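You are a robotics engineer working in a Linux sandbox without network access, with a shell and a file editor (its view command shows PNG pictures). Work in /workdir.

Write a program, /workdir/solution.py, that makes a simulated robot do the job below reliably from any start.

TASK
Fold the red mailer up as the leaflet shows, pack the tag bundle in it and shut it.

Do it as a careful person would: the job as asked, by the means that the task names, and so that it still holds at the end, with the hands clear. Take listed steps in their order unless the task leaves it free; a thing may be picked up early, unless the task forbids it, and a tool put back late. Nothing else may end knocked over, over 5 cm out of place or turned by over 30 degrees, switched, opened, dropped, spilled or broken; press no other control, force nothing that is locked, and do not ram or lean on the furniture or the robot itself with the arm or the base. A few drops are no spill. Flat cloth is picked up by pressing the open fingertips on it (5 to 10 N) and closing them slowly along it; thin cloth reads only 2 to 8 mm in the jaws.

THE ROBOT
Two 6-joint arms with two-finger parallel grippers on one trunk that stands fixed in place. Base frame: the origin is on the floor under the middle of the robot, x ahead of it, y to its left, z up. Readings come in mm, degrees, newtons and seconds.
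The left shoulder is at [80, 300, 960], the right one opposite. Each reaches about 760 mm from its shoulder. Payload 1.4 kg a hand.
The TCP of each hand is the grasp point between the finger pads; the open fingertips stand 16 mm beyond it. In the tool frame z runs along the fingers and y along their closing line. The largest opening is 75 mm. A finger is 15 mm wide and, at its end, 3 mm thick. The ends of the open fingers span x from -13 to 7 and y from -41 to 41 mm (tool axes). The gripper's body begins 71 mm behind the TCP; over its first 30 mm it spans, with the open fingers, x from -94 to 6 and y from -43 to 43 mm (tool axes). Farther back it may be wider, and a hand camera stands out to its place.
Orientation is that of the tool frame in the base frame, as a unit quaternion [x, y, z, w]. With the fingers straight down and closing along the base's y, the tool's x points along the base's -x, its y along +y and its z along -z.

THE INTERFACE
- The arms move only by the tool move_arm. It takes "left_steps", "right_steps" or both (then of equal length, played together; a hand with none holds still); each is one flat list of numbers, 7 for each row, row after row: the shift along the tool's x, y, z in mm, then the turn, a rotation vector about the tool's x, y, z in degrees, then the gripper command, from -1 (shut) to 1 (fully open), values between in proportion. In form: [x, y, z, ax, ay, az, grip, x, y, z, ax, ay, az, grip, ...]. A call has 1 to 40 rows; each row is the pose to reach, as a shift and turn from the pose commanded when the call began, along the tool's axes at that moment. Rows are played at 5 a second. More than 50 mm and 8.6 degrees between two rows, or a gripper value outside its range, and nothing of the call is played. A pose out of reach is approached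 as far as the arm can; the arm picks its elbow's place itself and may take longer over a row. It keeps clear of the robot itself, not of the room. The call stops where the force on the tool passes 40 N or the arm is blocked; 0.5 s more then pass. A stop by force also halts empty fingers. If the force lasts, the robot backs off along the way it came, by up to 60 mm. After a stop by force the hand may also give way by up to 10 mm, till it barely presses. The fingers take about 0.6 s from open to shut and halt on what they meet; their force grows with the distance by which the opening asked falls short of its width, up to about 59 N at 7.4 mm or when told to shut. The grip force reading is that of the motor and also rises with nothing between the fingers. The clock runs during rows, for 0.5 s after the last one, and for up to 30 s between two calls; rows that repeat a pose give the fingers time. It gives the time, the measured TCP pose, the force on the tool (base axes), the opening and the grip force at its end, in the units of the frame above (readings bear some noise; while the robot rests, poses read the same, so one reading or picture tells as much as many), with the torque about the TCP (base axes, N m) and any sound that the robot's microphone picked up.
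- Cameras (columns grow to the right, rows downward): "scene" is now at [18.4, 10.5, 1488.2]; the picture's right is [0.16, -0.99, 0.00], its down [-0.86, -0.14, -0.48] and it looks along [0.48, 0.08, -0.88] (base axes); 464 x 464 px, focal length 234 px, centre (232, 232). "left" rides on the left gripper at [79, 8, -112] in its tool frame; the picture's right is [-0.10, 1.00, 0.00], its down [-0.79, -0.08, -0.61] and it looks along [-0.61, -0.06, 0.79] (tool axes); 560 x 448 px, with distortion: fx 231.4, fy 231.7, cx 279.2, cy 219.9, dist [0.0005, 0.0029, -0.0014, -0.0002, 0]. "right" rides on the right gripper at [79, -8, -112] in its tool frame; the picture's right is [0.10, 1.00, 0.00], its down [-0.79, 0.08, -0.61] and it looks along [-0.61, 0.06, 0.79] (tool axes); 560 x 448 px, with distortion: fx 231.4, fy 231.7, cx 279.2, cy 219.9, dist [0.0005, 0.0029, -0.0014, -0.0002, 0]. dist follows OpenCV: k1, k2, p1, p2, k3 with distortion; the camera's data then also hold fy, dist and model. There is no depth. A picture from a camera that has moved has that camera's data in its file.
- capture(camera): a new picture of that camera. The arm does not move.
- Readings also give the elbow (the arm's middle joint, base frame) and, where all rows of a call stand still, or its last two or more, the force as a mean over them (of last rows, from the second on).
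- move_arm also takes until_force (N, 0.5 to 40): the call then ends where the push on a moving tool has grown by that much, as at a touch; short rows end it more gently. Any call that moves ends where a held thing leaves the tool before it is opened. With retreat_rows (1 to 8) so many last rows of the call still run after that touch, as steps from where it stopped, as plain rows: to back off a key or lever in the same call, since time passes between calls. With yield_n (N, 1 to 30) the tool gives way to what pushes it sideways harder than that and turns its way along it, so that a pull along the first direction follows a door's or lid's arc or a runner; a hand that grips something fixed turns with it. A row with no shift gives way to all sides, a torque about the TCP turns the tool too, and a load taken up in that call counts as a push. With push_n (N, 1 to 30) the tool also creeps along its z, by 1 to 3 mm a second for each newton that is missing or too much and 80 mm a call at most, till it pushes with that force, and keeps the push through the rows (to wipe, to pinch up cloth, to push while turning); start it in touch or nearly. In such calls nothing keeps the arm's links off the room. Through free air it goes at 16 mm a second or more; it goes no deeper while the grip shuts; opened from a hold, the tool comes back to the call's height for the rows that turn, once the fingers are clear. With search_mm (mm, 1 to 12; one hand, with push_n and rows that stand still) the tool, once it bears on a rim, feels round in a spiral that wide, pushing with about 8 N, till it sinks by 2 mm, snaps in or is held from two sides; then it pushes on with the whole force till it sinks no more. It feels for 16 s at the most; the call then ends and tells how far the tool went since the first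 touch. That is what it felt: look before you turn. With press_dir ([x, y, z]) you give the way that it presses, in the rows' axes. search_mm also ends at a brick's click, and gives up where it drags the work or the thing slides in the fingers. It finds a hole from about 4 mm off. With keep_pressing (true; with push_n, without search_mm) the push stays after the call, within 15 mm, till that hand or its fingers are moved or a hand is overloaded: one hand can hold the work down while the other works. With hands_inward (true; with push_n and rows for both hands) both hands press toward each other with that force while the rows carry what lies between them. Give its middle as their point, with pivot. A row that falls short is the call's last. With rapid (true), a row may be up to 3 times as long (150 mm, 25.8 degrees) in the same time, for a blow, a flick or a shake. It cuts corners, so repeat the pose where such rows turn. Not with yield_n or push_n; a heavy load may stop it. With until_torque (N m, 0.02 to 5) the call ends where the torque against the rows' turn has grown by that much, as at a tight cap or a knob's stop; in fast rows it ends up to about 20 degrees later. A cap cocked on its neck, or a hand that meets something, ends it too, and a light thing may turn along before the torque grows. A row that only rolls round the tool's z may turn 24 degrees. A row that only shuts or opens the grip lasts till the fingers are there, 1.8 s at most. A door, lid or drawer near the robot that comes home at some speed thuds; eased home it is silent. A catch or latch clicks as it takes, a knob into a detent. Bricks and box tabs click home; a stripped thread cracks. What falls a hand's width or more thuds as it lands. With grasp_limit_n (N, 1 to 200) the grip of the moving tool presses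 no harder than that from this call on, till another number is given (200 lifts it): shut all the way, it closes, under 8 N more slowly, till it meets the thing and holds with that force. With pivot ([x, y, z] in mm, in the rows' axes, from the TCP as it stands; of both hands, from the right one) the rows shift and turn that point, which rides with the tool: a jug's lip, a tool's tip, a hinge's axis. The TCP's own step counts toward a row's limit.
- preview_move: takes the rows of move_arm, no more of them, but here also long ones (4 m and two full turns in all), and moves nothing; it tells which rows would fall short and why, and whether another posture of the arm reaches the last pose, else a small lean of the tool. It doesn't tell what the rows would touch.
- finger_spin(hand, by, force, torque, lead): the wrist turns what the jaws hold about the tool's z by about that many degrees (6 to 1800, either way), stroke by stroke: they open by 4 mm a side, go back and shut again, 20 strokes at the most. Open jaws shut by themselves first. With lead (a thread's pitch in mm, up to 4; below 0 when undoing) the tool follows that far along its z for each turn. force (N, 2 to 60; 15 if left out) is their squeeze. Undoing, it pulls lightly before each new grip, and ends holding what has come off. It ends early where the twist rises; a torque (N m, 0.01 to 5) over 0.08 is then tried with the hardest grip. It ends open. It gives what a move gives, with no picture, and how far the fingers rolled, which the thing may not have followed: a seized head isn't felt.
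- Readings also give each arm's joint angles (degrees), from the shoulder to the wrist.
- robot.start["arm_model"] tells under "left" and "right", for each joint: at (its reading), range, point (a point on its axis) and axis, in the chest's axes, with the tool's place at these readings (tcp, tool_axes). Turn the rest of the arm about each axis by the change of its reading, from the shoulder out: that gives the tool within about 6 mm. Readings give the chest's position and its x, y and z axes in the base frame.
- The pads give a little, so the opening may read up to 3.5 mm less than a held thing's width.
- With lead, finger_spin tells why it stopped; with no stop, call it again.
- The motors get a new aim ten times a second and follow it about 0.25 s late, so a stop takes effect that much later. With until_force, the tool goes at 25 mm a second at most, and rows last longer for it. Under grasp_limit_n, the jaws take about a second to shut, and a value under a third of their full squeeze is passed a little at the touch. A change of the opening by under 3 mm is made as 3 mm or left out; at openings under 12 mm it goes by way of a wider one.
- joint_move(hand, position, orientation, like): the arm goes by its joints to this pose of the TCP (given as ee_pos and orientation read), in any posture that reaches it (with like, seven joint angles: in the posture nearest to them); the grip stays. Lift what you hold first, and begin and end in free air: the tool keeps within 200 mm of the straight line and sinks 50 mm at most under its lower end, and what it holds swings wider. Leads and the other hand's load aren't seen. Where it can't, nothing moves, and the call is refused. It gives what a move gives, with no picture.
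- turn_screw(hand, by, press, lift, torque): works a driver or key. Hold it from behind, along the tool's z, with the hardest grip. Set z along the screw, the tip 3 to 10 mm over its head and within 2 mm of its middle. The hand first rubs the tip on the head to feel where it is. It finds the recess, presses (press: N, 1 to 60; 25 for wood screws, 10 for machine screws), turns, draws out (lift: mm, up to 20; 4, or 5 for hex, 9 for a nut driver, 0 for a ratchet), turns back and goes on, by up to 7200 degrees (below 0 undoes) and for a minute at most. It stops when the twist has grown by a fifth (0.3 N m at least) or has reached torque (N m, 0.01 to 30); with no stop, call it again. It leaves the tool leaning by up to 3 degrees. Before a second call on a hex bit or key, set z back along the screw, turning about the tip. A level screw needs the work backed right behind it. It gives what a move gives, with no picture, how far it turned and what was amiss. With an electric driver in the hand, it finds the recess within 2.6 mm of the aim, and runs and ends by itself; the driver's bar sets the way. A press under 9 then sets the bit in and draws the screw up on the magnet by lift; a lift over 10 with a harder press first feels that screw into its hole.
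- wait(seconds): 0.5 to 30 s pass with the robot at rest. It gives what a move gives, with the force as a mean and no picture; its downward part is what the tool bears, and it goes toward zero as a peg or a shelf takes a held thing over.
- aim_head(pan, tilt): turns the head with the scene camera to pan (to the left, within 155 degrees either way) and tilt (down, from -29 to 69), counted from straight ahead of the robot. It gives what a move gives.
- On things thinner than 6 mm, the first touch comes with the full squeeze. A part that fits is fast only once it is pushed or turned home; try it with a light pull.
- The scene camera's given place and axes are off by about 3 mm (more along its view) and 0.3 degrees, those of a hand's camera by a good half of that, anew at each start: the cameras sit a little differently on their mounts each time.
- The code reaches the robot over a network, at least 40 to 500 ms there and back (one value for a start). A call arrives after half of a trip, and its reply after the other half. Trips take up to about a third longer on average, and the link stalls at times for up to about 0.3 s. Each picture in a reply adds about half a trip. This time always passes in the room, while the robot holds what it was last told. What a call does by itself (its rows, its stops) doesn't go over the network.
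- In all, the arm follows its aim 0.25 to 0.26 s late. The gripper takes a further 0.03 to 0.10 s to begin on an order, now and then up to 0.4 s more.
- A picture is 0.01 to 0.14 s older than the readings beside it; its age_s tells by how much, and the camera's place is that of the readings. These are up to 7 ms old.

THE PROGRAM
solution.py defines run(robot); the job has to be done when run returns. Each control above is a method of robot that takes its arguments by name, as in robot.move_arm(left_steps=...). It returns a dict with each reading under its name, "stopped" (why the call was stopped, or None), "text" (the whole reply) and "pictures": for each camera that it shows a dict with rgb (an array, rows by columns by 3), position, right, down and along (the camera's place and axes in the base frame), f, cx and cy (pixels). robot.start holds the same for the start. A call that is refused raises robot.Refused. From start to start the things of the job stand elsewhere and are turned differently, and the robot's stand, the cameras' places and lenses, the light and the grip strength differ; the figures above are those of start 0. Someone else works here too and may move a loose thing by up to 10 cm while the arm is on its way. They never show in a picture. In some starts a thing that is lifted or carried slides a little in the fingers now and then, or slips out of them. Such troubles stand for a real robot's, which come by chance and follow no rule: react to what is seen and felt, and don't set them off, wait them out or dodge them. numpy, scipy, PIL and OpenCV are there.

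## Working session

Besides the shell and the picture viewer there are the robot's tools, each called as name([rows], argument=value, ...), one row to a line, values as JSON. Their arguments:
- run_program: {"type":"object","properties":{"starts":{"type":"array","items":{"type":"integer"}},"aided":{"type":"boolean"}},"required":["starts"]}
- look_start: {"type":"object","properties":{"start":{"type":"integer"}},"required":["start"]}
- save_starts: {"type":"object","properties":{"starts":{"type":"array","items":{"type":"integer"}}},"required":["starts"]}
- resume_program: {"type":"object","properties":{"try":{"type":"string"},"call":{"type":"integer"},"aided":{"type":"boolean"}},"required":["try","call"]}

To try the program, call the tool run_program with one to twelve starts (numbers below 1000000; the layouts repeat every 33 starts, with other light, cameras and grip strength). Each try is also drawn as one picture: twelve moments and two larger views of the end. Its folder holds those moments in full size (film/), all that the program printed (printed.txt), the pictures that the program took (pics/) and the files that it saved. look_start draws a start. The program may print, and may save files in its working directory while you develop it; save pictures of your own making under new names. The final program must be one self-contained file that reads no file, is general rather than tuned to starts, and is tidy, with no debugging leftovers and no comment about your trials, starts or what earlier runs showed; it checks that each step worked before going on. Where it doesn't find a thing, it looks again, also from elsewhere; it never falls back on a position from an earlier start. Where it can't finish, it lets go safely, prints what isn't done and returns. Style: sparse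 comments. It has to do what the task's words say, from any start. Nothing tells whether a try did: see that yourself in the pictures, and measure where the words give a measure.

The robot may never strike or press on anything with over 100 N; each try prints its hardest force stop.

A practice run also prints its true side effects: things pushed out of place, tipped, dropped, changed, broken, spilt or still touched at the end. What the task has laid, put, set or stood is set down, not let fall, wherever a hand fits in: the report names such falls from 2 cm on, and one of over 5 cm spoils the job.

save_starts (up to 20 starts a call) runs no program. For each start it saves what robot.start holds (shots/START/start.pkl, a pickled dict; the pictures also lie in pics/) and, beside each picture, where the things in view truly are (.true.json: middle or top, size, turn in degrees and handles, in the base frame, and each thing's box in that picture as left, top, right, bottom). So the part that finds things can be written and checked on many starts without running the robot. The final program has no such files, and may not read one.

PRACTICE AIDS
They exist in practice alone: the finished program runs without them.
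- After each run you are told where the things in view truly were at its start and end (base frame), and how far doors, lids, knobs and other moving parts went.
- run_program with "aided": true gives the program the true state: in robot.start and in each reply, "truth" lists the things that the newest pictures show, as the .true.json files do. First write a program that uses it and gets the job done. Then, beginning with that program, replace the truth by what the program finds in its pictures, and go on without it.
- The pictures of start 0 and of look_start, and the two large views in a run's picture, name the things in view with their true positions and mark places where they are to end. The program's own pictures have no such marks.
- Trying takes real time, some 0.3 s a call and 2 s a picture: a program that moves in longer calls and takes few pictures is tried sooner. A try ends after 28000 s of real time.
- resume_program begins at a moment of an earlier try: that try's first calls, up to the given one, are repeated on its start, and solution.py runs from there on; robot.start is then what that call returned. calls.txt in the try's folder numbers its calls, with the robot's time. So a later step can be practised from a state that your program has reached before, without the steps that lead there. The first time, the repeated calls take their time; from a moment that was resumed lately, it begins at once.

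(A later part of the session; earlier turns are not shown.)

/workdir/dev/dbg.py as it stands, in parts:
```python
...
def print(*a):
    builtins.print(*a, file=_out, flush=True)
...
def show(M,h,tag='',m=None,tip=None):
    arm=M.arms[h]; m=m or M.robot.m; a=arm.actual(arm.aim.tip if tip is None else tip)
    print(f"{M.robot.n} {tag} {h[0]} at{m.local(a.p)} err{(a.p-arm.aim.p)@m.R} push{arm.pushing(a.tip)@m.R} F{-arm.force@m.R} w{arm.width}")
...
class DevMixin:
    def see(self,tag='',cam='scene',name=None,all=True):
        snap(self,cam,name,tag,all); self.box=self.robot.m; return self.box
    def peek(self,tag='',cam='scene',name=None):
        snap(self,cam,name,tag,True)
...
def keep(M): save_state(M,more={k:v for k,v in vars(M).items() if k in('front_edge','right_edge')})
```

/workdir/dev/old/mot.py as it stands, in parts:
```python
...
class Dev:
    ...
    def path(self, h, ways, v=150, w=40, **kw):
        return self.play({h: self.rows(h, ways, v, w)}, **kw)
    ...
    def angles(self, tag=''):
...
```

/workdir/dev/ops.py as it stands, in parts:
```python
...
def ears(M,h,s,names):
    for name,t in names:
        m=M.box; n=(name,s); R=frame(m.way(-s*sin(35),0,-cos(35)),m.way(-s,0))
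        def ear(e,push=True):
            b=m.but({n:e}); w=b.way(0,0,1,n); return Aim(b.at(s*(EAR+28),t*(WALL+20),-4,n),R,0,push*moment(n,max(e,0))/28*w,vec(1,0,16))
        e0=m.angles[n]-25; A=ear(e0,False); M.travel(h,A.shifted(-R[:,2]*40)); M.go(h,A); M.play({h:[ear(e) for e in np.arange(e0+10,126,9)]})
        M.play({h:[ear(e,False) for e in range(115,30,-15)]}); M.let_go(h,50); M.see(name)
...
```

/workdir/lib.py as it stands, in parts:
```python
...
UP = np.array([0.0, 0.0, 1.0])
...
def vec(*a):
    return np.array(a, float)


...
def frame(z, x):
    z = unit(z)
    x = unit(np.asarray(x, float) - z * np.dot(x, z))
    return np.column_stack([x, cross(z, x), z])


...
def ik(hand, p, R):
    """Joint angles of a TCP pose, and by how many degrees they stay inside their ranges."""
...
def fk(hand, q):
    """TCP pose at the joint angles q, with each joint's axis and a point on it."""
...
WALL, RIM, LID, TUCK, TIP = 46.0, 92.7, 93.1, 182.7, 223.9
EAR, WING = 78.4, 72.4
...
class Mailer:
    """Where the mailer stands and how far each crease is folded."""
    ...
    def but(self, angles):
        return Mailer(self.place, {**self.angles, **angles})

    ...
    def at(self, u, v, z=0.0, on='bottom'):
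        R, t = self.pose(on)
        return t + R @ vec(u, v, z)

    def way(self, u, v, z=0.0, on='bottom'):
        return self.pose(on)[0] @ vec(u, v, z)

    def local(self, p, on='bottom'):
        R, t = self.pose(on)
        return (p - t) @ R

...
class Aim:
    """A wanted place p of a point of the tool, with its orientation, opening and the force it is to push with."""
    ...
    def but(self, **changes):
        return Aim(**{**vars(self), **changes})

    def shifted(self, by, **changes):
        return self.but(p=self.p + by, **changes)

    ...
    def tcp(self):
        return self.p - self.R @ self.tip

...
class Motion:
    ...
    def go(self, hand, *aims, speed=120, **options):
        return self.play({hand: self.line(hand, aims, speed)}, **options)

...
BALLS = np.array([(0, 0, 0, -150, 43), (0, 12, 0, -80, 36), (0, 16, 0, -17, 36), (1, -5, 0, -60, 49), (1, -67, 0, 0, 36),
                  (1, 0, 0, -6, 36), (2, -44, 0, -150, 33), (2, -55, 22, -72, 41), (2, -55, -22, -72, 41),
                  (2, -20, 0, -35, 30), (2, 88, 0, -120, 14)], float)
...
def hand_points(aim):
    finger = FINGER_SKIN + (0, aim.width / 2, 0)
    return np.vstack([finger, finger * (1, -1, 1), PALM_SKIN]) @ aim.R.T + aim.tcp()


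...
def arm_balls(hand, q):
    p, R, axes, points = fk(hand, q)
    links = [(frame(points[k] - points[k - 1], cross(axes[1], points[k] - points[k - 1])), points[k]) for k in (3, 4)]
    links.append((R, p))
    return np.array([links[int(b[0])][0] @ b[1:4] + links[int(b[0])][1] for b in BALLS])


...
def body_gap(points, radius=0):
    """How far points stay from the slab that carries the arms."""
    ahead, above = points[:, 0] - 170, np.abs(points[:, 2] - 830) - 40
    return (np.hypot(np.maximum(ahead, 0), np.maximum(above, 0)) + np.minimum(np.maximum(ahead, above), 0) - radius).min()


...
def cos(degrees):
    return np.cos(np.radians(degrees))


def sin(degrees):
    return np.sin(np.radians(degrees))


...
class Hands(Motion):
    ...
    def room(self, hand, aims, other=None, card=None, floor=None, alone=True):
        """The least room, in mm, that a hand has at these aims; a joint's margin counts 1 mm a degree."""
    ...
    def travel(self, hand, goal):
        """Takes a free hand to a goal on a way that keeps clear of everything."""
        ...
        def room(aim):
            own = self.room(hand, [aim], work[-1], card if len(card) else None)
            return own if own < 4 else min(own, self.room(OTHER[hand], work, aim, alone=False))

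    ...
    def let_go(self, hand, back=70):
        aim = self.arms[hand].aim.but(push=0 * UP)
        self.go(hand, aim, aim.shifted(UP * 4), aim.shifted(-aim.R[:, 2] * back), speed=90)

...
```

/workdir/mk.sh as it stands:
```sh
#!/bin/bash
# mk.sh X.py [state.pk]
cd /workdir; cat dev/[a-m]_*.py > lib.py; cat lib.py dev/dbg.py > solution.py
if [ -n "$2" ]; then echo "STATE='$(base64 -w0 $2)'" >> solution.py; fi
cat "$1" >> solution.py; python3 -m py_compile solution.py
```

```bash
cd /workdir && for r in 026 028 029 031; do echo "=== $r"; awk '/^STATE=/{f=1;next} f' runs/${r}_start11/solution.py; done; cat runs/033_start11/out.txt; ls runs/033_start11 v
```

```text
=== 026
def run(robot):
    S=Spy(robot); M=Dev(S); restore(M); M.front_edge=270; M.see('start'); goal=vec(380,120,0)
    for it in range(5):
        a=M.box.place; d=goal-a; d[2]=wrap(d[2])
        if np.abs(d[:2]).max()<12 and abs(d[2])<5: break
        for part in (1,0.75,0.5,0.35,0.2):
            n=int(part*max(np.linalg.norm(d[:2])+abs(d[2])*2.4,30)/12)+2
            t0=time.time(); rows=M.shove_plan([a+d*t for t in np.linspace(0,part,n)]); print(part,rows and [M.box.local(r[0].p) for r in rows.values()],round(time.time()-t0,2))
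            if rows: break
        M.shove(rows); print('wanted',a+d*part); M.see()
    M.park('left'); M.park('right'); M.see(); save_state(M)
=== 028
def main(M,S):
    M.front_edge=270; m=M.see('start')
    def edge(chord,N=0,tilt=4,out=0,width=70):
        R=frame(m.way(0,-sin(tilt),-cos(tilt)),m.way(-1,0)); s=np.sign(R[:,1]@m.way(0,1)); r=177.9-chord**2/400+out
        return Aim(m.at(0,WALL+r*cos(chord),r*sin(chord)+0.2),R,width,N*m.way(0,-cos(chord),-sin(chord)),vec(1,s*width/2,16))
    def lid(back,bend,depth=55,width=0,push=0*UP):
        b=m.but({'back':back,'lid':bend}); return Aim(b.at(0,LID,0.8,'lid'),frame(b.way(0,-1,0,'lid'),m.way(-1,0)),width,push,vec(1,0,16+depth))
    path=[edge(0),edge(40,0,50),lid(90,0),lid(140,-45)]
    def room(a): return min(M.room('left',path,a),M.room('right',[a],path[0],card=card_points(m.but({'back':140,'lid':-45}),['bottom'])))
    H=choose(M.presses('right',m.at(0,-18,CARD),(30,42)),room)
    M.press('right',H,20); show(M,'right','hold')
    for it in range(3):
        A=edge(0,out=6); M.travel('left',A.shifted(UP*30))
        M.go('left',A.shifted(UP*3),speed=80); M.go('left',A.but(push=-UP*2),edge(0).but(push=m.way(0,-2,-2)),edge(0).but(push=m.way(0,-3.5,-1.5)),speed=20); show(M,'left','edge')
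        for cc in (np.arange(0,12.1,1.5),np.arange(14,26.1,2),np.arange(28,40.1,2)):
            M.play({'left':[edge(c,3.5) for c in cc]}); show(M,'left',cc[-1]); M.peek()
        M.go('left',edge(40),edge(40,out=25)); m=M.see('rest'); tip=m.local(m.at(0,TIP,0,'tuck')); print('tip',tip)
        if tip[2]>7: break
    keep(M)
    R=frame(m.way(0,-sin(55),-cos(55)),m.way(-1,0)); s=np.sign(R[:,1]@m.way(0,1)); w=50; t=vec(1,s*w/2,16)
    U=Aim(m.at(0,tip[1]+12,max(tip[2]-20,4)),R,w,tip=t); print(M.room('left',[U]),M.gaps)
    M.travel('left',U.shifted(UP*30+m.way(0,10))); M.go('left',U,U.shifted(m.way(0,-36)),speed=60); show(M,'left','under'); M.peek('','left','a')
    M.go('left',lid(22,14,105,w).shifted(m.way(0,-sin(36),cos(36))*23),lid(24,14,55,30).shifted(m.way(0,-sin(38),cos(38))*13),speed=60); show(M,'left','slid'); M.peek()
    M.go('left',lid(24,14,55,0),lid(24,14,55,0),speed=60); show(M,'left','pinched'); M.peek('','left','b')
    def F(back,bend): return (0.0044*(0.41*back+8)+0.0041*(0.41*-bend+8)*(bend<0))/0.047*m.way(0,-sin(back),cos(back))
    for bb in ((40,10),(65,0),(90,0)),((110,-20),(125,-35),(140,-45)):
        M.go('left',*[lid(*b,push=F(*b)) for b in bb],speed=70); show(M,'left',bb[-1]); M.peek()
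    M.go('left',lid(120,-30,push=F(120,-30)/2),lid(100,-20),lid(75,-10),speed=70); show(M,'left','back'); M.peek(); show(M,'right','hold')
    keep(M)
    M.go('left',lid(75,-10,width=30),lid(75,-10,140,30)); M.peek()
=== 029
def moment(name,angle):
    L={'front':157,'back':157,'lid':145,'tuck':137,'outer':93,'top':87,'inner':87,'front ear':43,'back ear':43,'wing':83}[name if isinstance(name,str) else name[0]]
    return 0.028*L*min(angle,0.41*angle+8)
def main(M,S):
    m=M.box
    def lid(m,back,bend,depth=55,width=0):
        b=m.but({'back':back,'lid':bend}); return Aim(b.at(0,LID,0.8,'lid'),frame(b.way(0,-1,0,'lid'),m.way(-1,0)),width,tip=vec(1,0,16+depth))
    M.go('left',lid(m,85,-3)); M.let_go('right'); M.park('right'); M.peek()
    goal=vec(350,100,-90); path=[lid(Mailer(m.place+(goal-m.place)*t),85,-3).shifted(UP*1) for t in np.linspace(0,1,20)]
    print(M.room('left',path),M.gaps); M.play({'left':path}); M.peek('carried'); m=Mailer(goal)
    M.go('left',lid(m,85,-3,width=50),lid(m,80,-10,width=60),lid(m,75,-15,150,60),speed=80); m=M.see('let go'); M.park('left')
    h='left'; s=-1; R=frame(m.way(-0.1*s,0.17,-1),m.way(s,0)); k=np.sign(R[:,1]@m.way(0,1))
    def wall(a,push=True):
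        w=np.interp(a,(0,40,90),(75,70,30)); tip=vec(1,-k*w/2,16)
        if a<80: p=m.at(s*42,-46-45.5*cos(a),0.8+45.5*sin(a))+R[:,2]*8; f=m.way(0,4)
        else: p=m.but({'front':a}).at(s*42,-46-38,0,'front'); f=moment('front',a)/38*m.way(0,sin(a),cos(a))
        return Aim(p,R,w,f*push,tip)
    work=[wall(a) for a in range(0,141,5)]; print(M.room(h,work),M.gaps)
    M.hold('right',work,[m.but({'front':a}) for a in (90,140)],[(40,22),(25,22)]); show(M,'right','hold'); print(M.arms['right'].aim.R[:,2]@m.R,M.arms['right'].aim.R[:,0]@m.R)
    A=wall(0,False).shifted(m.way(0,-7)); M.travel(h,A.shifted(UP*40)); M.go(h,A,speed=80); M.go(h,wall(0),speed=30); show(M,h,'edge')
    M.play({h:work[:13]}); show(M,h,60); M.peek(); M.play({h:work[13:]}); show(M,h,140); M.peek()
    M.play({h:[wall(a,False) for a in range(135,80,-10)]}); M.go(h,wall(80,False).shifted(m.way(0,-12,0),width=45),wall(80,False).shifted(m.way(0,-12,50),width=45)); m=M.see('front'); keep(M)
    for name,t in (('front ear',-1),('back ear',1)):
        n=(name,s)
        def ear(e,R,push=True):
            b=m.but({n:e}); w=b.way(0,0,1,n); return Aim(b.at(s*(EAR+28),t*(WALL+20),-4,n),R,0,push*moment(n,max(e,0))/28*w,vec(1,0,16))
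        es=range(-10,126,9)
        def opts():
            for tilt in (35,45,25):
                for az in (0,25,-25,50):
                    z=m.way(-s*cos(az)*sin(tilt),sin(az)*sin(tilt),-cos(tilt))
                    for roll in (0,90,-90,45,-45): yield frame(z,vec(-1,0,0))@spin([0,0,roll])
        card=card_points(m,[n,'bottom',('outer',s),('top',s),('inner',s)])
        def rm(R): return min(M.room(h,[ear(e,R) for e in es[::3]],card=card),min(hand_gap(ear(e,R),GRIDS[n]@m.but({n:e}).pose(n)[0].T+m.but({n:e}).pose(n)[1]).min() for e in (90,125))+10)
        R=choose(opts(),rm,7); print(n,rm(R),M.gaps,R[:,2]@m.R,R[:,0]@m.R)
        A=ear(-30,R,False); M.travel(h,A.shifted(-R[:,2]*40)); M.go(h,A); M.play({h:[ear(e,R) for e in es]}); show(M,h,name); M.peek('','left','a')
        M.play({h:[ear(e,R,False) for e in range(115,30,-15)]}); M.let_go(h,50); m=M.see(name)
    keep(M)
=== 031
def moment(name,angle):
    L={'front':157,'back':157,'lid':145,'tuck':137,'outer':93,'top':87,'inner':87,'front ear':43,'back ear':43,'wing':83}[name if isinstance(name,str) else name[0]]
    return 0.028*L*min(angle,0.41*angle+8)
def ears(M,h,s,names):
    for name,t in names:
        m=M.box; n=(name,s); R=frame(m.way(-s*sin(35),0,-cos(35)),m.way(-s,0))
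        def ear(e,push=True):
            b=m.but({n:e}); w=b.way(0,0,1,n); return Aim(b.at(s*(EAR+28),t*(WALL+20),-4,n),R,0,push*moment(n,max(e,0))/28*w,vec(1,0,16))
        e0=m.angles[n]-25; A=ear(e0,False); M.travel(h,A.shifted(-R[:,2]*40)); M.go(h,A); M.play({h:[ear(e) for e in np.arange(e0+10,126,9)]})
        M.play({h:[ear(e,False) for e in range(115,30,-15)]}); M.let_go(h,50); M.see(name)
def side_lift(M,h,s):
    m=M.box; R=frame(m.way(-s*sin(4),0,-cos(4)),m.way(0,-1)); k=np.sign(R[:,1]@m.way(s,0))
    def edge(a,N=0,out=0,down=0):
        r=47+out; return Aim(m.at(s*(131+r*cos(a)),-22,r*sin(a)+0.2),R,40,m.way(-s*N*cos(a),0,-N*sin(a)-down),vec(1,k*20,16))
    for it in range(3):
        A=edge(0,out=4); M.travel(h,A.shifted(UP*30)); M.go(h,A.shifted(UP*3),speed=80)
        M.go(h,edge(0,0,4,6),edge(0,0,4,6),edge(0,0,4,1),edge(0,2,0,1),edge(0,3.5,0,1),speed=20); show(M,h,'edge')
        M.play({h:[edge(a,3.3) for a in np.arange(4,77,6)]}); show(M,h,'up'); M.peek()
        M.go(h,edge(76),edge(66,out=20),edge(40,out=35)); m=M.see('rest')
        if m.at(s*END,0,0,('inner',s))[2]>TABLE+8: break
def roll_aim(m,s,th,ph,lam,w=0,gap=None,f=1,r=23,fw=12):
    b=m.but({('outer',s):th,('top',s):ph/2,('inner',s):ph/2}); p=b.at(s*(INNER+r),-6,0,('inner',s))
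    R=frame(m.way(-s*sin(lam),sin(fw),-cos(lam)),m.way(0,-1)); k=np.sign(R[:,1]@m.way(s,0)); q=m.local(p)
    if gap is not None: w=(SIDE+0.8+gap-s*q[0])/cos(lam)
    hs=[m.local(b.at(s*SIDE,0,0.8)),m.local(b.at(s*(TOP+INNER)/2,0,0.8,('top',s)))]
    J=np.array([[-(q-x)[2],s*(q-x)[0]] for x in hs]); F=np.linalg.solve(J,[moment('outer',th)*(gap is None),moment('top',ph/2)]) if gap is None else 0*UP[:2]
    F*=f*min(1,4.5/max(np.linalg.norm(F),1e-6))
    return Aim(p,R,w,m.way(s*F[0],0,F[1]),vec(5,-k*(w/2+np.interp(th+ph,(170,200),(2.8,0))),16))
def main(M,S):
    m=M.see(); h='left'; s=-1
    ears(M,h,s,[('front ear',-1),('back ear',1)]); side_lift(M,h,s); keep(M); m=M.box
    A=lambda *a,**k: roll_aim(m,s,*a,**k)
    a0=A(0,25,50,f=0); M.travel(h,a0.shifted(m.way(s*45,0,25))); M.go(h,a0.shifted(m.way(s*30,0,0)),a0,A(10,42,50,f=0.5),A(35,50,45),speed=50); show(M,h,35); M.peek()
    M.go(h,A(50,54,40),A(65,58,35),speed=50); M.peek()
    M.go(h,A(80,63,32),A(93,68,28),speed=50); show(M,h,93); M.peek('','left','a')
    M.go(h,A(93,68,28,42),A(93,90,22,42),speed=50); show(M,h,90); M.peek('','left','b')
    M.go(h,A(93,105,18,40),A(92,115,12,gap=0),speed=50); show(M,h,115); M.peek('','left','c')
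    M.go(h,A(91,135,5,gap=0),A(90,155,0,gap=0),speed=40); show(M,h,155); M.peek('','left','d')
    E=A(90,180,0,gap=0).about(POINT).but(width=0); M.go(h,E,E,E,grasp_limit_n=20); show(M,h,180); M.peek('','left','e')
    M.go(h,E.but(width=30),E.but(width=30)); M.let_go(h); M.peek('','left','f')
      [314.4 102.6 -93.5]  Lfe=60 Lt=18 Li=8 front=64 Lbe=59 back=60 lid=-19 Rbe=-1
4 120 l at[-53.2  -6.7  39. ] err[ 2.5 -0.6  0.1] push[-0.3 -0.1 -4.8] F[-0.1 -0.4 -2.7] w50.0
      [314.5 102.6 -93.5]  Lfe=88 Lt=76 Lo=88 Li=42 front=62 Lbe=90 back=59 lid=-19 Rbe=-1
6 145 l at[-59.5  -6.8  31. ] err[ 2.9 -0.7  0.2] push[-0.7  0.4 -3.7] F[-0.2 -0.2 -2. ] w40.0
      [314.5 102.6 -93.5]  Lfe=88 Lt=73 Lo=87 Li=68 front=62 Lbe=88 back=59 lid=-19 Rbe=-1
8 155 l at[-65.3  -6.9  28.1] err[ 0.5 -0.9 -0.2] push[-0.3 -0.5 -1.5] F[ 2.3  2.3 -2.7] w16.9
      [314.4 102.6 -93.5]  Lfe=88 Lt=71 Lo=88 Li=86 front=62 Lbe=89 back=59 lid=-19 Rbe=-1
10 180 l at[-77.8  -3.3  17. ] err[-0.2  2.6 -0. ] push[ 0.  -1.3 -0.4] F[ 1.4  0.4 -1.4] w5.8
      [314.4 102.6 -93.4]  Lfe=90 Lt=72 Lo=90 Li=108 front=62 Lbe=90 back=60 lid=-19 Rbe=-1
STATE 11
12 (0, -6) l at[-77.3  -3.4  17. ] err[0.3 2.5 0. ] push[ 0.3 -0.9 -6. ] F[ 0.4 -2.9 -7. ] w5.8
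      [314.4 102.6 -93.4]  Lfe=90 Lt=72 Lo=90 Li=108 front=62 Lbe=90 back=60 lid=-19 Rbe=-1
14 (4, 0) l at[-78.3  -2.8  17.1] err[-0.7  3.3  0.1] push[-3.9 -1.2 -0.1] F[-0.3  0.9 -0.5] w5.8
      [314.5 102.5 -93.5]  Lfe=89 Lt=72 Lo=89 Li=108 front=62 Lbe=89 back=60 lid=-19 Rbe=-1
16 (-4, 0) l at[-78.1  -4.6  17. ] err[-0.5  1.5 -0. ] push[ 4.  -0.7 -0.1] F[ 4.5  4.7 -0.4] w5.8
      [314.5 102.5 -93.5]  Lfe=89 Lt=71 Lo=89 Li=109 front=62 Lbe=89 back=60 lid=-19 Rbe=-1
      [314.4 102.6 -93.5]  Lfe=63 Lt=39 Lo=46 Li=62 front=62 Lbe=62 back=60 lid=-19 Rbe=-1
STATE 20
runs/033_start11:
005c.pkl
007d.pkl
009d.pkl
011e.pkl
020f.pkl
calls.txt
film
film.png
out.txt
pics
printed.txt
solution.py
state11.pk
state20.pk

v:
a.png
all.png
b.png
l0.png
s0.png
```

```bash
cd /workdir && python3 sheet.py last '0*' -c 3 -r 100,100,460,400 -s 1.3; cat runs/033_start11/printed.txt | head -80; ls runs/033_start11/film
```

```text
00_263s.png
01_263s.png
02_263s.png
03_263s.png
04_278s.png
05_278s.png
06_279s.png
07_279s.png
08_280s.png
09_281s.png
10_281s.png
11_285s.png
```

View /workdir/v/a.png

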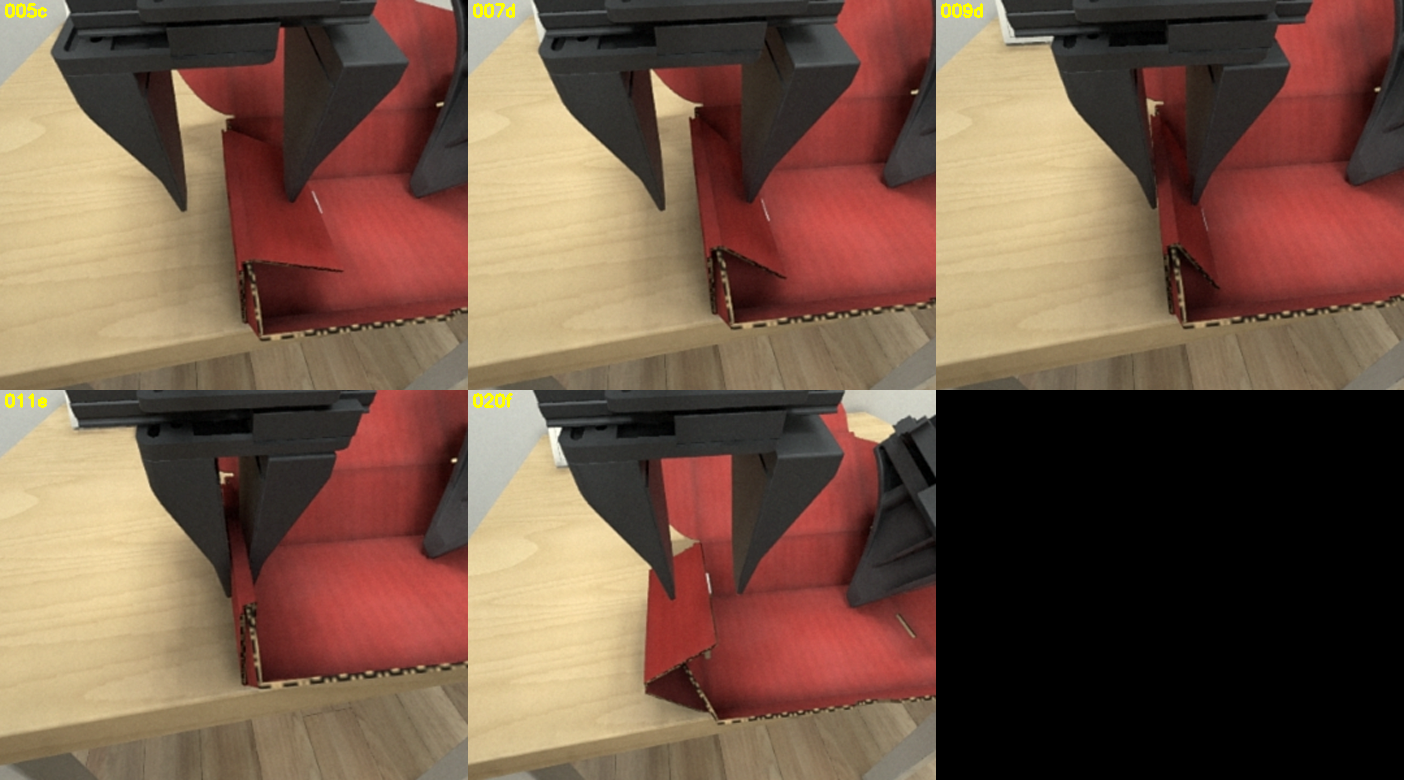

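View /workdir/runs/033_start11/film.png

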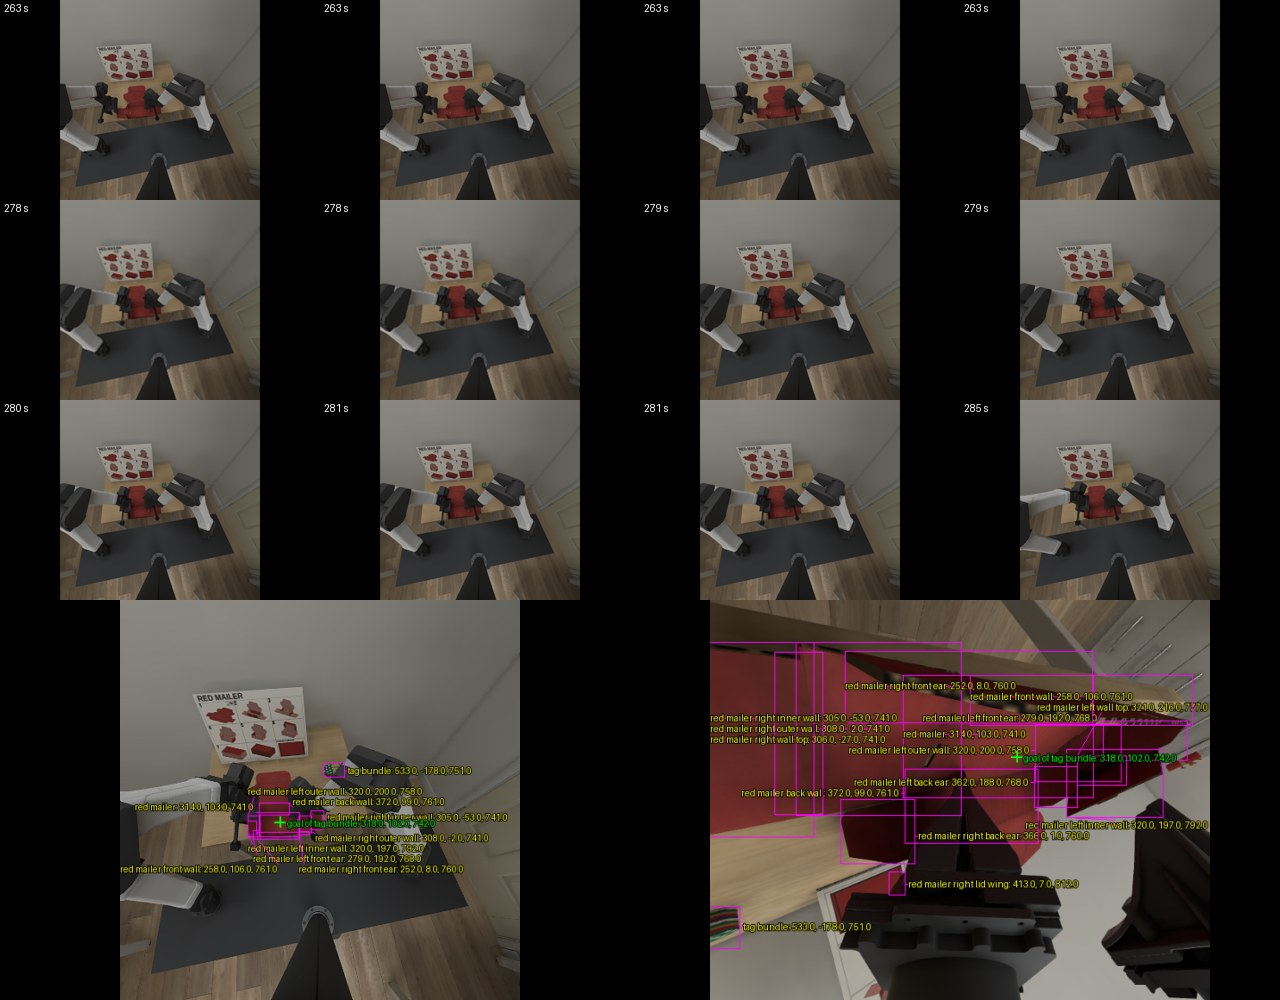

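```bash
cd /workdir && cat > dev/x1.py <<'E'
def main(M,S):
    m=M.see(); h='left'; s=-1
    E=M.arms[h].aim
    M.go(h,E.but(width=16),E.but(width=16)); M.peek('open')
    E=E.shifted(UP*8); M.go(h,E.but(width=16)); M.go(h,E,E,E,E,E,E,grasp_limit_n=3); show(M,h,'light'); M.peek()
    for dz in (3,6,9,12,15,18):
        M.go(h,E.shifted(-UP*dz),speed=30); show(M,h,dz); M.peek()
    M.go(h,E.shifted(-UP*18,width=30),E.shifted(-UP*15,width=30)); M.let_go(h); M.peek('','left','f')
E
./mk.sh dev/x1.py runs/033_start11/state11.pk
```

```text
(no output)
```

resume_program(try="033_start11", call=160, aided=true)

```text
start 11: the program ran to its end; ended at 294 s after 21 calls; force stops 0; side effects: tag mailer is still touched; picture: runs/034_start11/film.png
truly, at the start (base frame, mm): red mailer middle [410.0, -9.0, 741.0], turned -77.0 degrees; tag bundle middle [531.0, -178.0, 751.0], turned 91.0 degrees; red mailer inside top [414.0, -8.0, 742.0], turned -77.0 degrees; red mailer left front ear middle [323.0, 72.0, 741.0], turned to -0.0 degrees (shut 90.0, open 0.0); red mailer left wall top middle [382.0, 118.0, 741.0], turned to -0.0 degrees (shut 90.0, open 0.0); red mailer left outer wall middle [388.0, 93.0, 741.0], turned to -0.0 degrees (shut 90.0, open 0.0); red mailer left inner wall middle [376.0, 143.0, 741.0], turned to 0.0 degrees (shut 90.0, open 0.0); red mailer front wall middle [343.0, -24.0, 741.0], turned to 0.0 degrees (shut 90.0, open 0.0); red mailer left back ear middle [455.0, 101.0, 741.0], turned to 0.0 degrees (shut 90.0, open 0.0); red mailer back wall middle [478.0, 6.0, 741.0], turned to -0.0 degrees (shut 90.0, open 0.0); red mailer left lid wing middle [527.0, 109.0, 741.0], turned to 0.0 degrees (shut 90.0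, open 0.0); red mailer right front ear middle [365.0, -119.0, 741.0], turned to -0.0 degrees (shut 90.0, open 0.0); red mailer lid middle [545.0, 21.0, 741.0], turned to -0.0 degrees (shut 90.0, open 0.0); red mailer right outer wall middle [433.0, -111.0, 741.0], turned to -0.0 degrees (shut 90.0, open 0.0); red mailer right back ear middle [498.0, -90.0, 741.0], turned to 0.0 degrees (shut 90.0, open 0.0); red mailer right wall top middle [439.0, -136.0, 741.0], turned to -0.0 degrees (shut 90.0, open 0.0)
truly, at the end (base frame, mm): red mailer middle [314.0, 103.0, 741.0], turned -94.0 degrees; tag bundle middle [533.0, -178.0, 751.0], turned 90.0 degrees; red mailer inside top [318.0, 102.0, 742.0], turned -94.0 degrees; red mailer left inner wall middle [320.0, 196.0, 790.0], turned to 67.5 degrees (shut 90.0, open 0.0); red mailer right outer wall middle [308.0, -2.0, 741.0], turned to 0.0 degrees (shut 90.0, open 0.0); red mailer right back ear middle [365.0, 1.0, 760.0], turned to -1.0 degrees (shut 90.0, open 0.0); red mailer back wall middle [372.0, 99.0, 761.0], turned to 60.0 degrees (shut 90.0, open 0.0); red mailer left front ear middle [279.0, 192.0, 768.0], turned to 63.0 degrees (shut 90.0, open 0.0); red mailer left wall top middle [321.0, 216.0, 778.0], turned to 39.2 degrees (shut 90.0, open 0.0); red mailer left outer wall middle [320.0, 200.0, 758.0], turned to 46.5 degrees (shut 90.0, open 0.0); red mailer right wall top middle [306.0, -27.0, 741.0], turned to 0.2 degrees (shut 90.0, open 0.0); red mailer right front ear middle [252.0, 8.0, 760.0], turned to -0.9 degrees (shut 90.0, open 0.0); red mailer left back ear middle [362.0, 187.0, 768.0], turned to 61.9 degrees (shut 90.0, open 0.0); red mailer front wall middle [258.0, 106.0, 761.0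], turned to 61.7 degrees (shut 90.0, open 0.0); red mailer right inner wall middle [305.0, -53.0, 741.0], turned to 0.0 degrees (shut 90.0, open 0.0); red mailer right lid wing middle [413.0, 7.0, 812.0], turned to 0.1 degrees (shut 90.0, open 0.0)
truly, parts that move: red mailer left front ear turns from 90 (shut) to 0 (open) degrees: -0 at the start, -0 to 99.6 on the way, 63 at the end; red mailer left wall top turns from 90 (shut) to 0 (open) degrees: -0 at the start, -0 to 76.3 on the way, 39.2 at the end; red mailer left outer wall turns from 90 (shut) to 0 (open) degrees: -0 at the start, -0 to 94.8 on the way, 46.5 at the end; red mailer left inner wall turns from 90 (shut) to 0 (open) degrees: 0 at the start, 0 to 114.4 on the way, 67.5 at the end; red mailer front wall turns from 90 (shut) to 0 (open) degrees: 0 at the start, 0 to 64.4 on the way, 61.7 at the end; red mailer left back ear turns from 90 (shut) to 0 (open) degrees: 0 at the start, 0 to 98.5 on the way, 61.9 at the end; red mailer back wall turns from 90 (shut) to 0 (open) degrees: -0 at the start, -0 to 60.5 on the way, 60 at the end; red mailer left lid wing turns from 90 (shut) to 0 (open) degrees: 0 at the start, 0 to 0 on the way, 0 at the end
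```

```bash
cd /workdir && ./o
```

```text
runs/034_start11
      [314.4 102.6 -93.4]  Lfe=90 Lt=72 Lo=90 Li=108 front=62 Lbe=90 back=60 lid=-19 Rbe=-1
     open [314.4 102.5 -93.5]  Lfe=89 Lt=67 Lo=89 Li=101 front=62 Lbe=89 back=60 lid=-19 Rbe=-1
5 light l at[-77.5  -5.3  24. ] err[ 0.2  0.6 -1. ] push[-0.1 -1.1  4.1] F[-0.4 -3.7 -0.6] w6.1
      [314.4 102.5 -93.4]  Lfe=90 Lt=67 Lo=90 Li=113 front=62 Lbe=90 back=60 lid=-19 Rbe=-1
7 3 l at[-78.2  -5.6  23.1] err[-0.5  0.3  1.1] push[ 0.7 -0.  -5.7] F[ 1.3  1.8 -9.6] w6.5
      [314.4 102.5 -93.4]  Lfe=90 Lt=67 Lo=90 Li=113 front=62 Lbe=90 back=60 lid=-19 Rbe=-1
9 6 l at[-78.5  -4.8  20.7] err[-0.9  1.1  1.7] push[ 0.6  0.6 -7.8] F[ 1.6  4.4 -7.7] w6.5
      [314.4 102.5 -93.4]  Lfe=90 Lt=66 Lo=90 Li=114 front=62 Lbe=90 back=60 lid=-19 Rbe=-1
11 9 l at[-78.4  -4.8  17.4] err[-0.8  1.1  1.4] push[ 0.5  0.3 -6.9] F[ 0.   1.  -8.8] w6.5
      [314.3 102.5 -93.5]  Lfe=90 Lt=66 Lo=90 Li=114 front=62 Lbe=90 back=60 lid=-19 Rbe=-1
13 12 l at[-78.4  -4.7  14.3] err[-0.7  1.2  1.3] push[ 0.5  0.1 -6.7] F[ 0.8  0.4 -9.8] w6.5
      [314.3 102.5 -93.5]  Lfe=90 Lt=66 Lo=90 Li=114 front=62 Lbe=90 back=60 lid=-19 Rbe=-1
15 15 l at[-78.2  -4.3  12. ] err[-0.5  1.6  2. ] push[ 0.8  0.5 -9.8] F[ 1.4  1.9 -8.3] w6.1
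      [314.3 102.5 -93.5]  Lfe=90 Lt=66 Lo=90 Li=114 front=62 Lbe=90 back=60 lid=-19 Rbe=-1
17 18 l at[-78.1  -4.2   8.8] err[-0.5  1.7  1.8] push[ 0.9  0.2 -8.9] F[  0.6   1.5 -10.2] w6.5
      [314.3 102.5 -93.5]  Lfe=90 Lt=66 Lo=90 Li=114 front=62 Lbe=90 back=60 lid=-19 Rbe=-1
      [314.3 102.6 -93.5]  Lfe=63 Lt=39 Lo=46 Li=68 front=62 Lbe=62 back=60 lid=-19 Rbe=-1
```

```bash
cd /workdir && cat dev/ops.py > dev/x1.py && cat >> dev/x1.py <<'E'
def main(M,S):
    m=M.see(); h='right'; s=1
    M.let_go(h); ears(M,h,s,[('front ear',-1),('back ear',1)]); m=M.box; keep(M)
    R=frame(m.way(-s*sin(42),0,-cos(42)),m.way(-s,0)); e=(m.angles['front ear',s]+m.angles['back ear',s])/2
    def ski(a,f=0):
        p=m.local(m.but({'front':a,('front ear',s):e}).at(s*(EAR+36),-WALL-32.7,0.8,('front ear',s)))
        return Aim(m.at(p[0],0,p[2]),R,min(75,2*abs(p[1])-5),-UP*f,vec(-20,0,0))
    a0=min(m.angles['front'],m.angles['back']); A=ski(a0); print(m.local(A.p),A.width,M.room(h,[A,ski(90)]),M.gaps)
    M.travel(h,A.shifted(UP*30)); M.go(h,A.shifted(UP*3),ski(a0,6),speed=50); show(M,h,'touch'); M.peek('',h,'a')
    for a in (70,80,86,92):
        M.go(h,ski(a,10),speed=40); show(M,h,a); M.peek('',h,'b')
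    keep(M); E=M.arms['left'].aim
    M.go('left',E.but(width=30),E.but(width=30)); M.peek('open','left','c'); M.let_go('left'); M.let_go(h); M.peek('','left','f')
E
./mk.sh dev/x1.py runs/033_start11/state11.pk
```

```text
(no output)
```

resume_program(try="033_start11", call=160, aided=true)

```text
start 11: the program ran to its end; ended at 283 s after 5 calls; force stops 0; side effects: tag mailer left side is still touched; tag mailer left inner is still touched; picture: runs/035_start11/film.png
truly, at the start (base frame, mm): red mailer middle [410.0, -9.0, 741.0], turned -77.0 degrees; tag bundle middle [531.0, -178.0, 751.0], turned 91.0 degrees; red mailer inside top [414.0, -8.0, 742.0], turned -77.0 degrees; red mailer left front ear middle [323.0, 72.0, 741.0], turned to -0.0 degrees (shut 90.0, open 0.0); red mailer left wall top middle [382.0, 118.0, 741.0], turned to -0.0 degrees (shut 90.0, open 0.0); red mailer left outer wall middle [388.0, 93.0, 741.0], turned to -0.0 degrees (shut 90.0, open 0.0); red mailer left inner wall middle [376.0, 143.0, 741.0], turned to 0.0 degrees (shut 90.0, open 0.0); red mailer front wall middle [343.0, -24.0, 741.0], turned to 0.0 degrees (shut 90.0, open 0.0); red mailer left back ear middle [455.0, 101.0, 741.0], turned to 0.0 degrees (shut 90.0, open 0.0); red mailer back wall middle [478.0, 6.0, 741.0], turned to -0.0 degrees (shut 90.0, open 0.0); red mailer left lid wing middle [527.0, 109.0, 741.0], turned to 0.0 degrees (shut 90.0, open 0.0); red mailer right front ear middle [365.0, -119.0, 741.0], turned to -0.0 degrees (shut 90.0, open 0.0); red mailer lid middle [545.0, 21.0, 741.0], turned to -0.0 degrees (shut 90.0, open 0.0); red mailer right outer wall middle [433.0, -111.0, 741.0], turned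 to -0.0 degrees (shut 90.0, open 0.0); red mailer right back ear middle [498.0, -90.0, 741.0], turned to 0.0 degrees (shut 90.0, open 0.0); red mailer right wall top middle [439.0, -136.0, 741.0], turned to -0.0 degrees (shut 90.0, open 0.0)
truly, at the end (base frame, mm): red mailer middle [314.0, 102.0, 741.0], turned -94.0 degrees; tag bundle middle [533.0, -178.0, 751.0], turned 90.0 degrees; red mailer inside top [318.0, 102.0, 742.0], turned -94.0 degrees; red mailer left inner wall middle [319.0, 179.0, 767.0], turned to 108.6 degrees (shut 90.0, open 0.0); red mailer left outer wall middle [319.0, 183.0, 765.0], turned to 89.3 degrees (shut 90.0, open 0.0); red mailer left wall top middle [319.0, 181.0, 789.0], turned to 71.7 degrees (shut 90.0, open 0.0); red mailer left front ear middle [280.0, 183.0, 769.0], turned to 89.0 degrees (shut 90.0, open 0.0); red mailer left back ear middle [359.0, 178.0, 770.0], turned to 89.1 degrees (shut 90.0, open 0.0); red mailer right front ear middle [252.0, 8.0, 760.0], turned to -0.9 degrees (shut 90.0, open 0.0); red mailer right outer wall middle [308.0, -2.0, 741.0], turned to 0.0 degrees (shut 90.0, open 0.0); red mailer right wall top middle [306.0, -28.0, 741.0], turned to 0.2 degrees (shut 90.0, open 0.0); red mailer right back ear middle [365.0, 1.0, 760.0], turned to -1.0 degrees (shut 90.0, open 0.0); red mailer right inner wall middle [305.0, -53.0, 741.0], turned to 0.0 degrees (shut 90.0, open 0.0); red mailer front wall middle [257.0, 106.0, 761.0], turned to 61.7 degrees (shut 90.0, open 0.0); red mailer back wall middle [372.0, 98.0, 761.0], turned to 60.1 degrees (shut 90.0, open 0.0); red mailer left lid wing middle [424.0, 185.0, 812.0], turned to 0.1 degrees (shut 90.0, open 0.0)
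truly, parts that move: red mailer left front ear turns from 90 (shut) to 0 (open) degrees: -0 at the start, -0 to 89.7 on the way, 89 at the end; red mailer left wall top turns from 90 (shut) to 0 (open) degrees: -0 at the start, -0 to 71.8 on the way, 71.7 at the end; red mailer left outer wall turns from 90 (shut) to 0 (open) degrees: -0 at the start, -0 to 89.6 on the way, 89.3 at the end; red mailer left inner wall turns from 90 (shut) to 0 (open) degrees: 0 at the start, 0 to 108.6 on the way, 108.6 at the end; red mailer front wall turns from 90 (shut) to 0 (open) degrees: 0 at the start, 0 to 61.7 on the way, 61.7 at the end; red mailer left back ear turns from 90 (shut) to 0 (open) degrees: 0 at the start, 0 to 89.7 on the way, 89.1 at the end; red mailer back wall turns from 90 (shut) to 0 (open) degrees: -0 at the start, -0 to 60.1 on the way, 60.1 at the end; red mailer left lid wing turns from 90 (shut) to 0 (open) degrees: 0 at the start, 0 to 0.1 on the way, 0.1 at the end
```

```bash
cd /workdir && ./o
```

```text
runs/035_start11
      [314.4 102.6 -93.4]  Lfe=90 Lt=72 Lo=90 Li=108 front=62 Lbe=90 back=60 lid=-19 Rbe=-1
   ! 3 ["right hand out of reach, approached as far as the arm can: row 2 (row 2: the arm would meet the robot's body; short by 3.0 mm and 3.0 degrees)"]
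   ! 4 ["right hand out of reach, approached as far as the arm can: row 1 (row 1: the arm would meet the robot's body; short by 5.0 mm and 6.0 degrees)"]
Traceback (most recent call last):
  File "solution.py", line 823, in run
    main(M,S)
    ~~~~^^^^^
  File "solution.py", line 858, in main
    M.let_go(h); ears(M,h,s,[('front ear',-1),('back ear',1)]); m=M.box; keep(M)
                 ~~~~^^^^^^^^^^^^^^^^^^^^^^^^^^^^^^^^^^^^^^^^^
  File "solution.py", line 836, in ears
    e0=m.angles[n]-25; A=ear(e0,False); M.travel(h,A.shifted(-R[:,2]*40)); M.go(h,A); M.play({h:[ear(e) for e in np.arange(e0+10,126,9)]})
                                                                                      ~~~~~~^^^^^^^^^^^^^^^^^^^^^^^^^^^^^^^^^^^^^^^^^^^^^^
  File "solution.py", line 422, in play
    reply = self.robot.move_arm(**steps, **options)
  File "solution.py", line 750, in call
    r=getattr(self.robot,name)(**kw); self.n+=1
Refused: row 1 steps farther than a row can; nothing moved

[-21.2 108.3  88.4 113.2 -13.7  31.6  39.8  10.1 263.6]
```

```bash
cd /workdir && cat dev/fitb.py; tail -5 runs/035_start11/calls.txt | cut -c1-600; ls runs/020_start11 runs/019_start11; awk '/^STATE=/{f=1;next} f' runs/020_start11/solution.py | head -40; python3 - <<'E'
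import pickle
d=pickle.load(open('shots/11/start.pkl','rb')); print(d['arm_model']); print([k for k in d])
E
```

```text
import sys; sys.path.insert(0,'/workdir')
from lib import *
import pickle,re,collections
np.set_printoptions(precision=0,suppress=True,linewidth=200)
d=pickle.load(open('runs/020_start11/coll.pk','rb'))
B=[];F=[];Bp=[]
fin=FINGER_SKIN
parts=[np.vstack([fin,fin*(1,-1,1)]),skin(PALM[:1],10),np.array([(-44+33*np.cos(a),33*np.sin(a),z) for a in np.arange(0,6.28,0.4) for z in range(-170,-100,10)]),np.array([(x,0,-122) for x in range(-10,80,10)]),np.array([(88,0,-120)])]
lab=np.concatenate([[k]*len(p) for k,p in enumerate(parts)]+[np.arange(5,11)]); P=np.vstack(parts)
for poses,t in d:
    m=re.search(r"\(row (\d+): the arm would meet the robot's body",t)
    g=lambda k:np.vstack([P@poses[k][1].T+poses[k][0],arm_balls('right',ik('right',*poses[k])[0])[:6]])
    if m and int(m.group(1))>2:
        k=int(m.group(1))-1; B.append(g(k-1)); Bp.append(poses[k-1]); F+=[g(j) for j in range(k-3,-1,-6)][:2]
B=np.array(B);F=np.array(F)
def gap(x,D,which=False):
    xb,zt,zb=x[:3]
    dx=D[...,0]-xb; dz=np.maximum(D[...,2]-zt,zb-D[...,2])
    g=np.hypot(np.maximum(dx,0),np.maximum(dz,0))+np.minimum(np.maximum(dx,dz),0)-x[3:][lab]
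    return lab[g.argmin(1)] if which else g.min(1)
x0=np.r_[150,880,850,8,8,8,14,25,BALLS[:6,4]]
r=least_squares(lambda x:np.r_[gap(x,B),np.minimum(gap(x,F),0),(x-x0)*0.1],x0,loss='soft_l1',f_scale=3)
print(r.x); print(np.percentile(gap(r.x,B),[0,1,5,25,50,75,95,99,100]),np.percentile(gap(r.x,F),[0,1,5]),collections.Counter(map(int,gap(r.x,B,True))))
for i in np.argsort(-gap(r.x,B))[:6]: print(gap(r.x,B)[i].round(),Bp[i][0],ik('right',*Bp[i])[0],gap(r.x,B,True)[i],B[i][-7])
160 278.5 s capture
161 278.6 s capture
162 281.2 s move_arm
163 282.3 s move_arm
164 283.1 s move_arm
runs/019_start11:
006a.pkl
012b.pkl
016b.pkl
020b.pkl
024b.pkl
calls.txt
film
film.png
out.txt
pics
printed.txt
solution.py

runs/020_start11:
calls.txt
coll.pk
film
film.png
out.txt
printed.txt
solution.py
def run(robot):
    S=Spy(robot); M=Motion(S); restore(M)
    rng=np.random.default_rng(0)
    def rand(h,c):
        while 1:
            out=unit((c-shoulder(h))*[1,1,0]); t=rng.uniform(-25,45); side=cross(UP,out)
            z=out*sn(t)-UP*cs(t)+side*rng.normal()*0.35; R=frame(z,-out)@spin([0,0,rng.uniform(-108,108)])
            if ik(h,c,R)[1]>6: return R
    M.play({'right':M.swing('right',M.arms['right'].aim_at(vec(30,30,110,40,90,0),0))})
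    def row(h,p,R,g): 
        p0,R0=fk(h,M.arms[h].sent)[:2]; return [*map(float,R0.T@(p-p0)),*map(float,rotvec(R0.T@R)),g]
    data=[]
    for it in range(400):
        while 1:
            c=vec(360,rng.uniform(-300,150),rng.uniform(715,880)); RR=rand('right',c); d=vec(-1,0,0)
            if min(ik('right',c+d*s,RR)[1] for s in(0,100,200))>4: break
        Rr=[];poses=[]
        for j in range(40):
            poses.append((c+d*6*j,RR)); Rr+=row('right',*poses[-1],-1.)
        try: r=robot.preview_move(right_steps=Rr)
        except robot.Refused as e: print(e); continue
        data.append((poses,r['text']))
    pickle.dump(data,open('coll.pk','wb'))
{'left': {'at': [33.93, 20.98, 0.0, 86.09, 72.57, 89.71, 33.78], 'range': [[-148.0, 173.0], [-88.0, 118.0], [0.0, 0.0], [2.0, 175.0], [-88.0, 88.0], [2.0, 178.0], [-118.0, 118.0]], 'point': [[60.0, 300.0, -40.9], [76.6, 288.8, 0.0], [76.6, 288.8, 0.0], [155.0, 236.1, 246.5], [364.0, 95.5, 231.9], [397.1, 73.2, 158.2], [364.4, 95.0, 122.6]], 'axis': [[0.0, 0.0, -1.0], [0.5581, 0.8298, 0.0], [0.0, 0.0, 0.0], [0.5581, 0.8298, 0.0], [0.5581, 0.8298, 0.0], [0.8297, -0.5581, 0.0063], [-0.0024, 0.0078, 1.0]], 'slides': [False, False, False, False, False, False, False], 'tcp': [320.8, 94.1, -8.5], 'tool_axes': [[-1.0, 0.0025, -0.0024], [0.0026, 1.0, -0.0078], [0.0024, -0.0078, -1.0]]}, 'right': {'at': [-41.75, 24.15, 0.0, 81.59, 73.96, 90.36, -41.46], 'range': [[-148.0, 173.0], [-88.0, 118.0], [0.0, 0.0], [2.0, 175.0], [-88.0, 88.0], [2.0, 178.0], [-118.0, 118.0]], 'point': [[60.0, -300.0, -40.9], [74.9, -313.3, 0.0], [74.9, -313.3, 0.0], [155.5, -385.2, 240.9], [343.6, -553.1, 232.2], [373.3, -579.6, 158.4], [343.9, -553.6, 122.9]], 'axis': [[0.0, 0.0, 1.0], [0.6658, 0.7461, 0.0], [0.0, 0.0, 0.0], [0.6658, 0.7461, 0.0], [0.6658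, 0.7461, 0.0], [-0.7461, 0.6658, -0.0051], [-0.0004, -0.0081, -1.0]], 'slides': [False, False, False, False, False, False, False], 'tcp': [299.8, -554.5, -8.1], 'tool_axes': [[-1.0, 0.005, 0.0003], [0.005, 1.0, -0.0081], [-0.0004, -0.0081, -1.0]]}}
['stopped', 'text', 'time', 'left_ee_pos', 'left_orientation', 'left_contact_force', 'left_torque', 'left_gripper_width', 'left_grasp_force', 'left_joint angles', 'left_elbow', 'right_ee_pos', 'right_orientation', 'right_contact_force', 'right_torque', 'right_gripper_width', 'right_grasp_force', 'right_joint angles', 'right_elbow', 'chest position', 'chest axes', 'head pan, tilt', 'pictures', 'arm_model']
```

```bash
cd /workdir && cat > /tmp/t.py <<'E'
import sys; sys.path.insert(0,'/workdir')
from lib import *
import pickle,re,collections
np.set_printoptions(precision=0,suppress=True,linewidth=200)
st=pickle.load(open('runs/033_start11/state11.pk','rb')); print(st['arms']['right'][1],st['arms']['left'][1])
m=Mailer(st['place'],st['ang']); s=1;t=-1;n=('front ear',1)
R=frame(m.way(-s*sin(35),0,-cos(35)),m.way(-s,0)); b=m.but({n:-25}); A=Aim(b.at(s*(EAR+28),t*(WALL+20),-4,n),R,tip=vec(1,0,16))
for a in (A,A.shifted(-R[:,2]*40)):
    q=ik('right',a.tcp(),a.R)[0]; print(a.p,q,fk('right',q)[3]); print(arm_balls('right',q))
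d=pickle.load(open('runs/020_start11/coll.pk','rb'))
for poses,t in d:
    mm=re.search(r"\(row (\d+): the arm would meet the robot's body",t)
    if mm and int(mm.group(1))>2:
        k=int(mm.group(1))-1; p,R=poses[k-1]; q=ik('right',p,R)[0]; a=Aim(p,R,tip=0*UP)
        g=min(body_gap(hand_points(a)),body_gap(arm_balls('right',q)[:7],BALLS[:7,4]))
        if g>15: print(round(g),p,q)
E
python3 /tmp/t.py
```

```text
[ 46.  38. 125. -12.  85.  33.] [ 25.  18. 136.  13.  93.  23.]
[239.   5. 751.] [ 44.  30. 152. -30.  67. 143.] [[  60. -300.  960.]
 [  74. -286.  960.]
 [ 171. -193. 1188.]
 [ 206. -160.  940.]
 [ 230. -136.  874.]
 [ 230. -136.  874.]]
[[ 185. -180. 1087.]
 [ 186. -178. 1016.]
 [ 192. -173.  954.]
 [ 214. -152.  930.]
 [ 273.  -95.  905.]
 [ 228. -138.  880.]
 [ 231. -127.  861.]
 [ 255.  -92.  791.]
 [ 211.  -90.  791.]
 [ 236.  -41.  780.]
 [ 238.   -2.  912.]]
[237. -18. 783.] [ 40.  18. 156. -20.  65. 139.] [[  60. -300.  960.]
 [  75. -287.  960.]
 [ 138. -234. 1211.]
 [ 204. -179.  974.]
 [ 229. -159.  907.]
 [ 229. -159.  907.]]
[[ 165. -212. 1115.]
 [ 175. -204. 1045.]
 [ 188. -193.  984.]
 [ 212. -173.  963.]
 [ 275. -120.  936.]
 [ 227. -161.  912.]
 [ 229. -150.  894.]
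 [ 254. -115.  823.]
 [ 210. -113.  823.]
 [ 235.  -64.  813.]
 [ 237.  -24.  945.]]
17 [ 246. -237.  875.] [-17. -15. 153.  31.  42. -17.]
```

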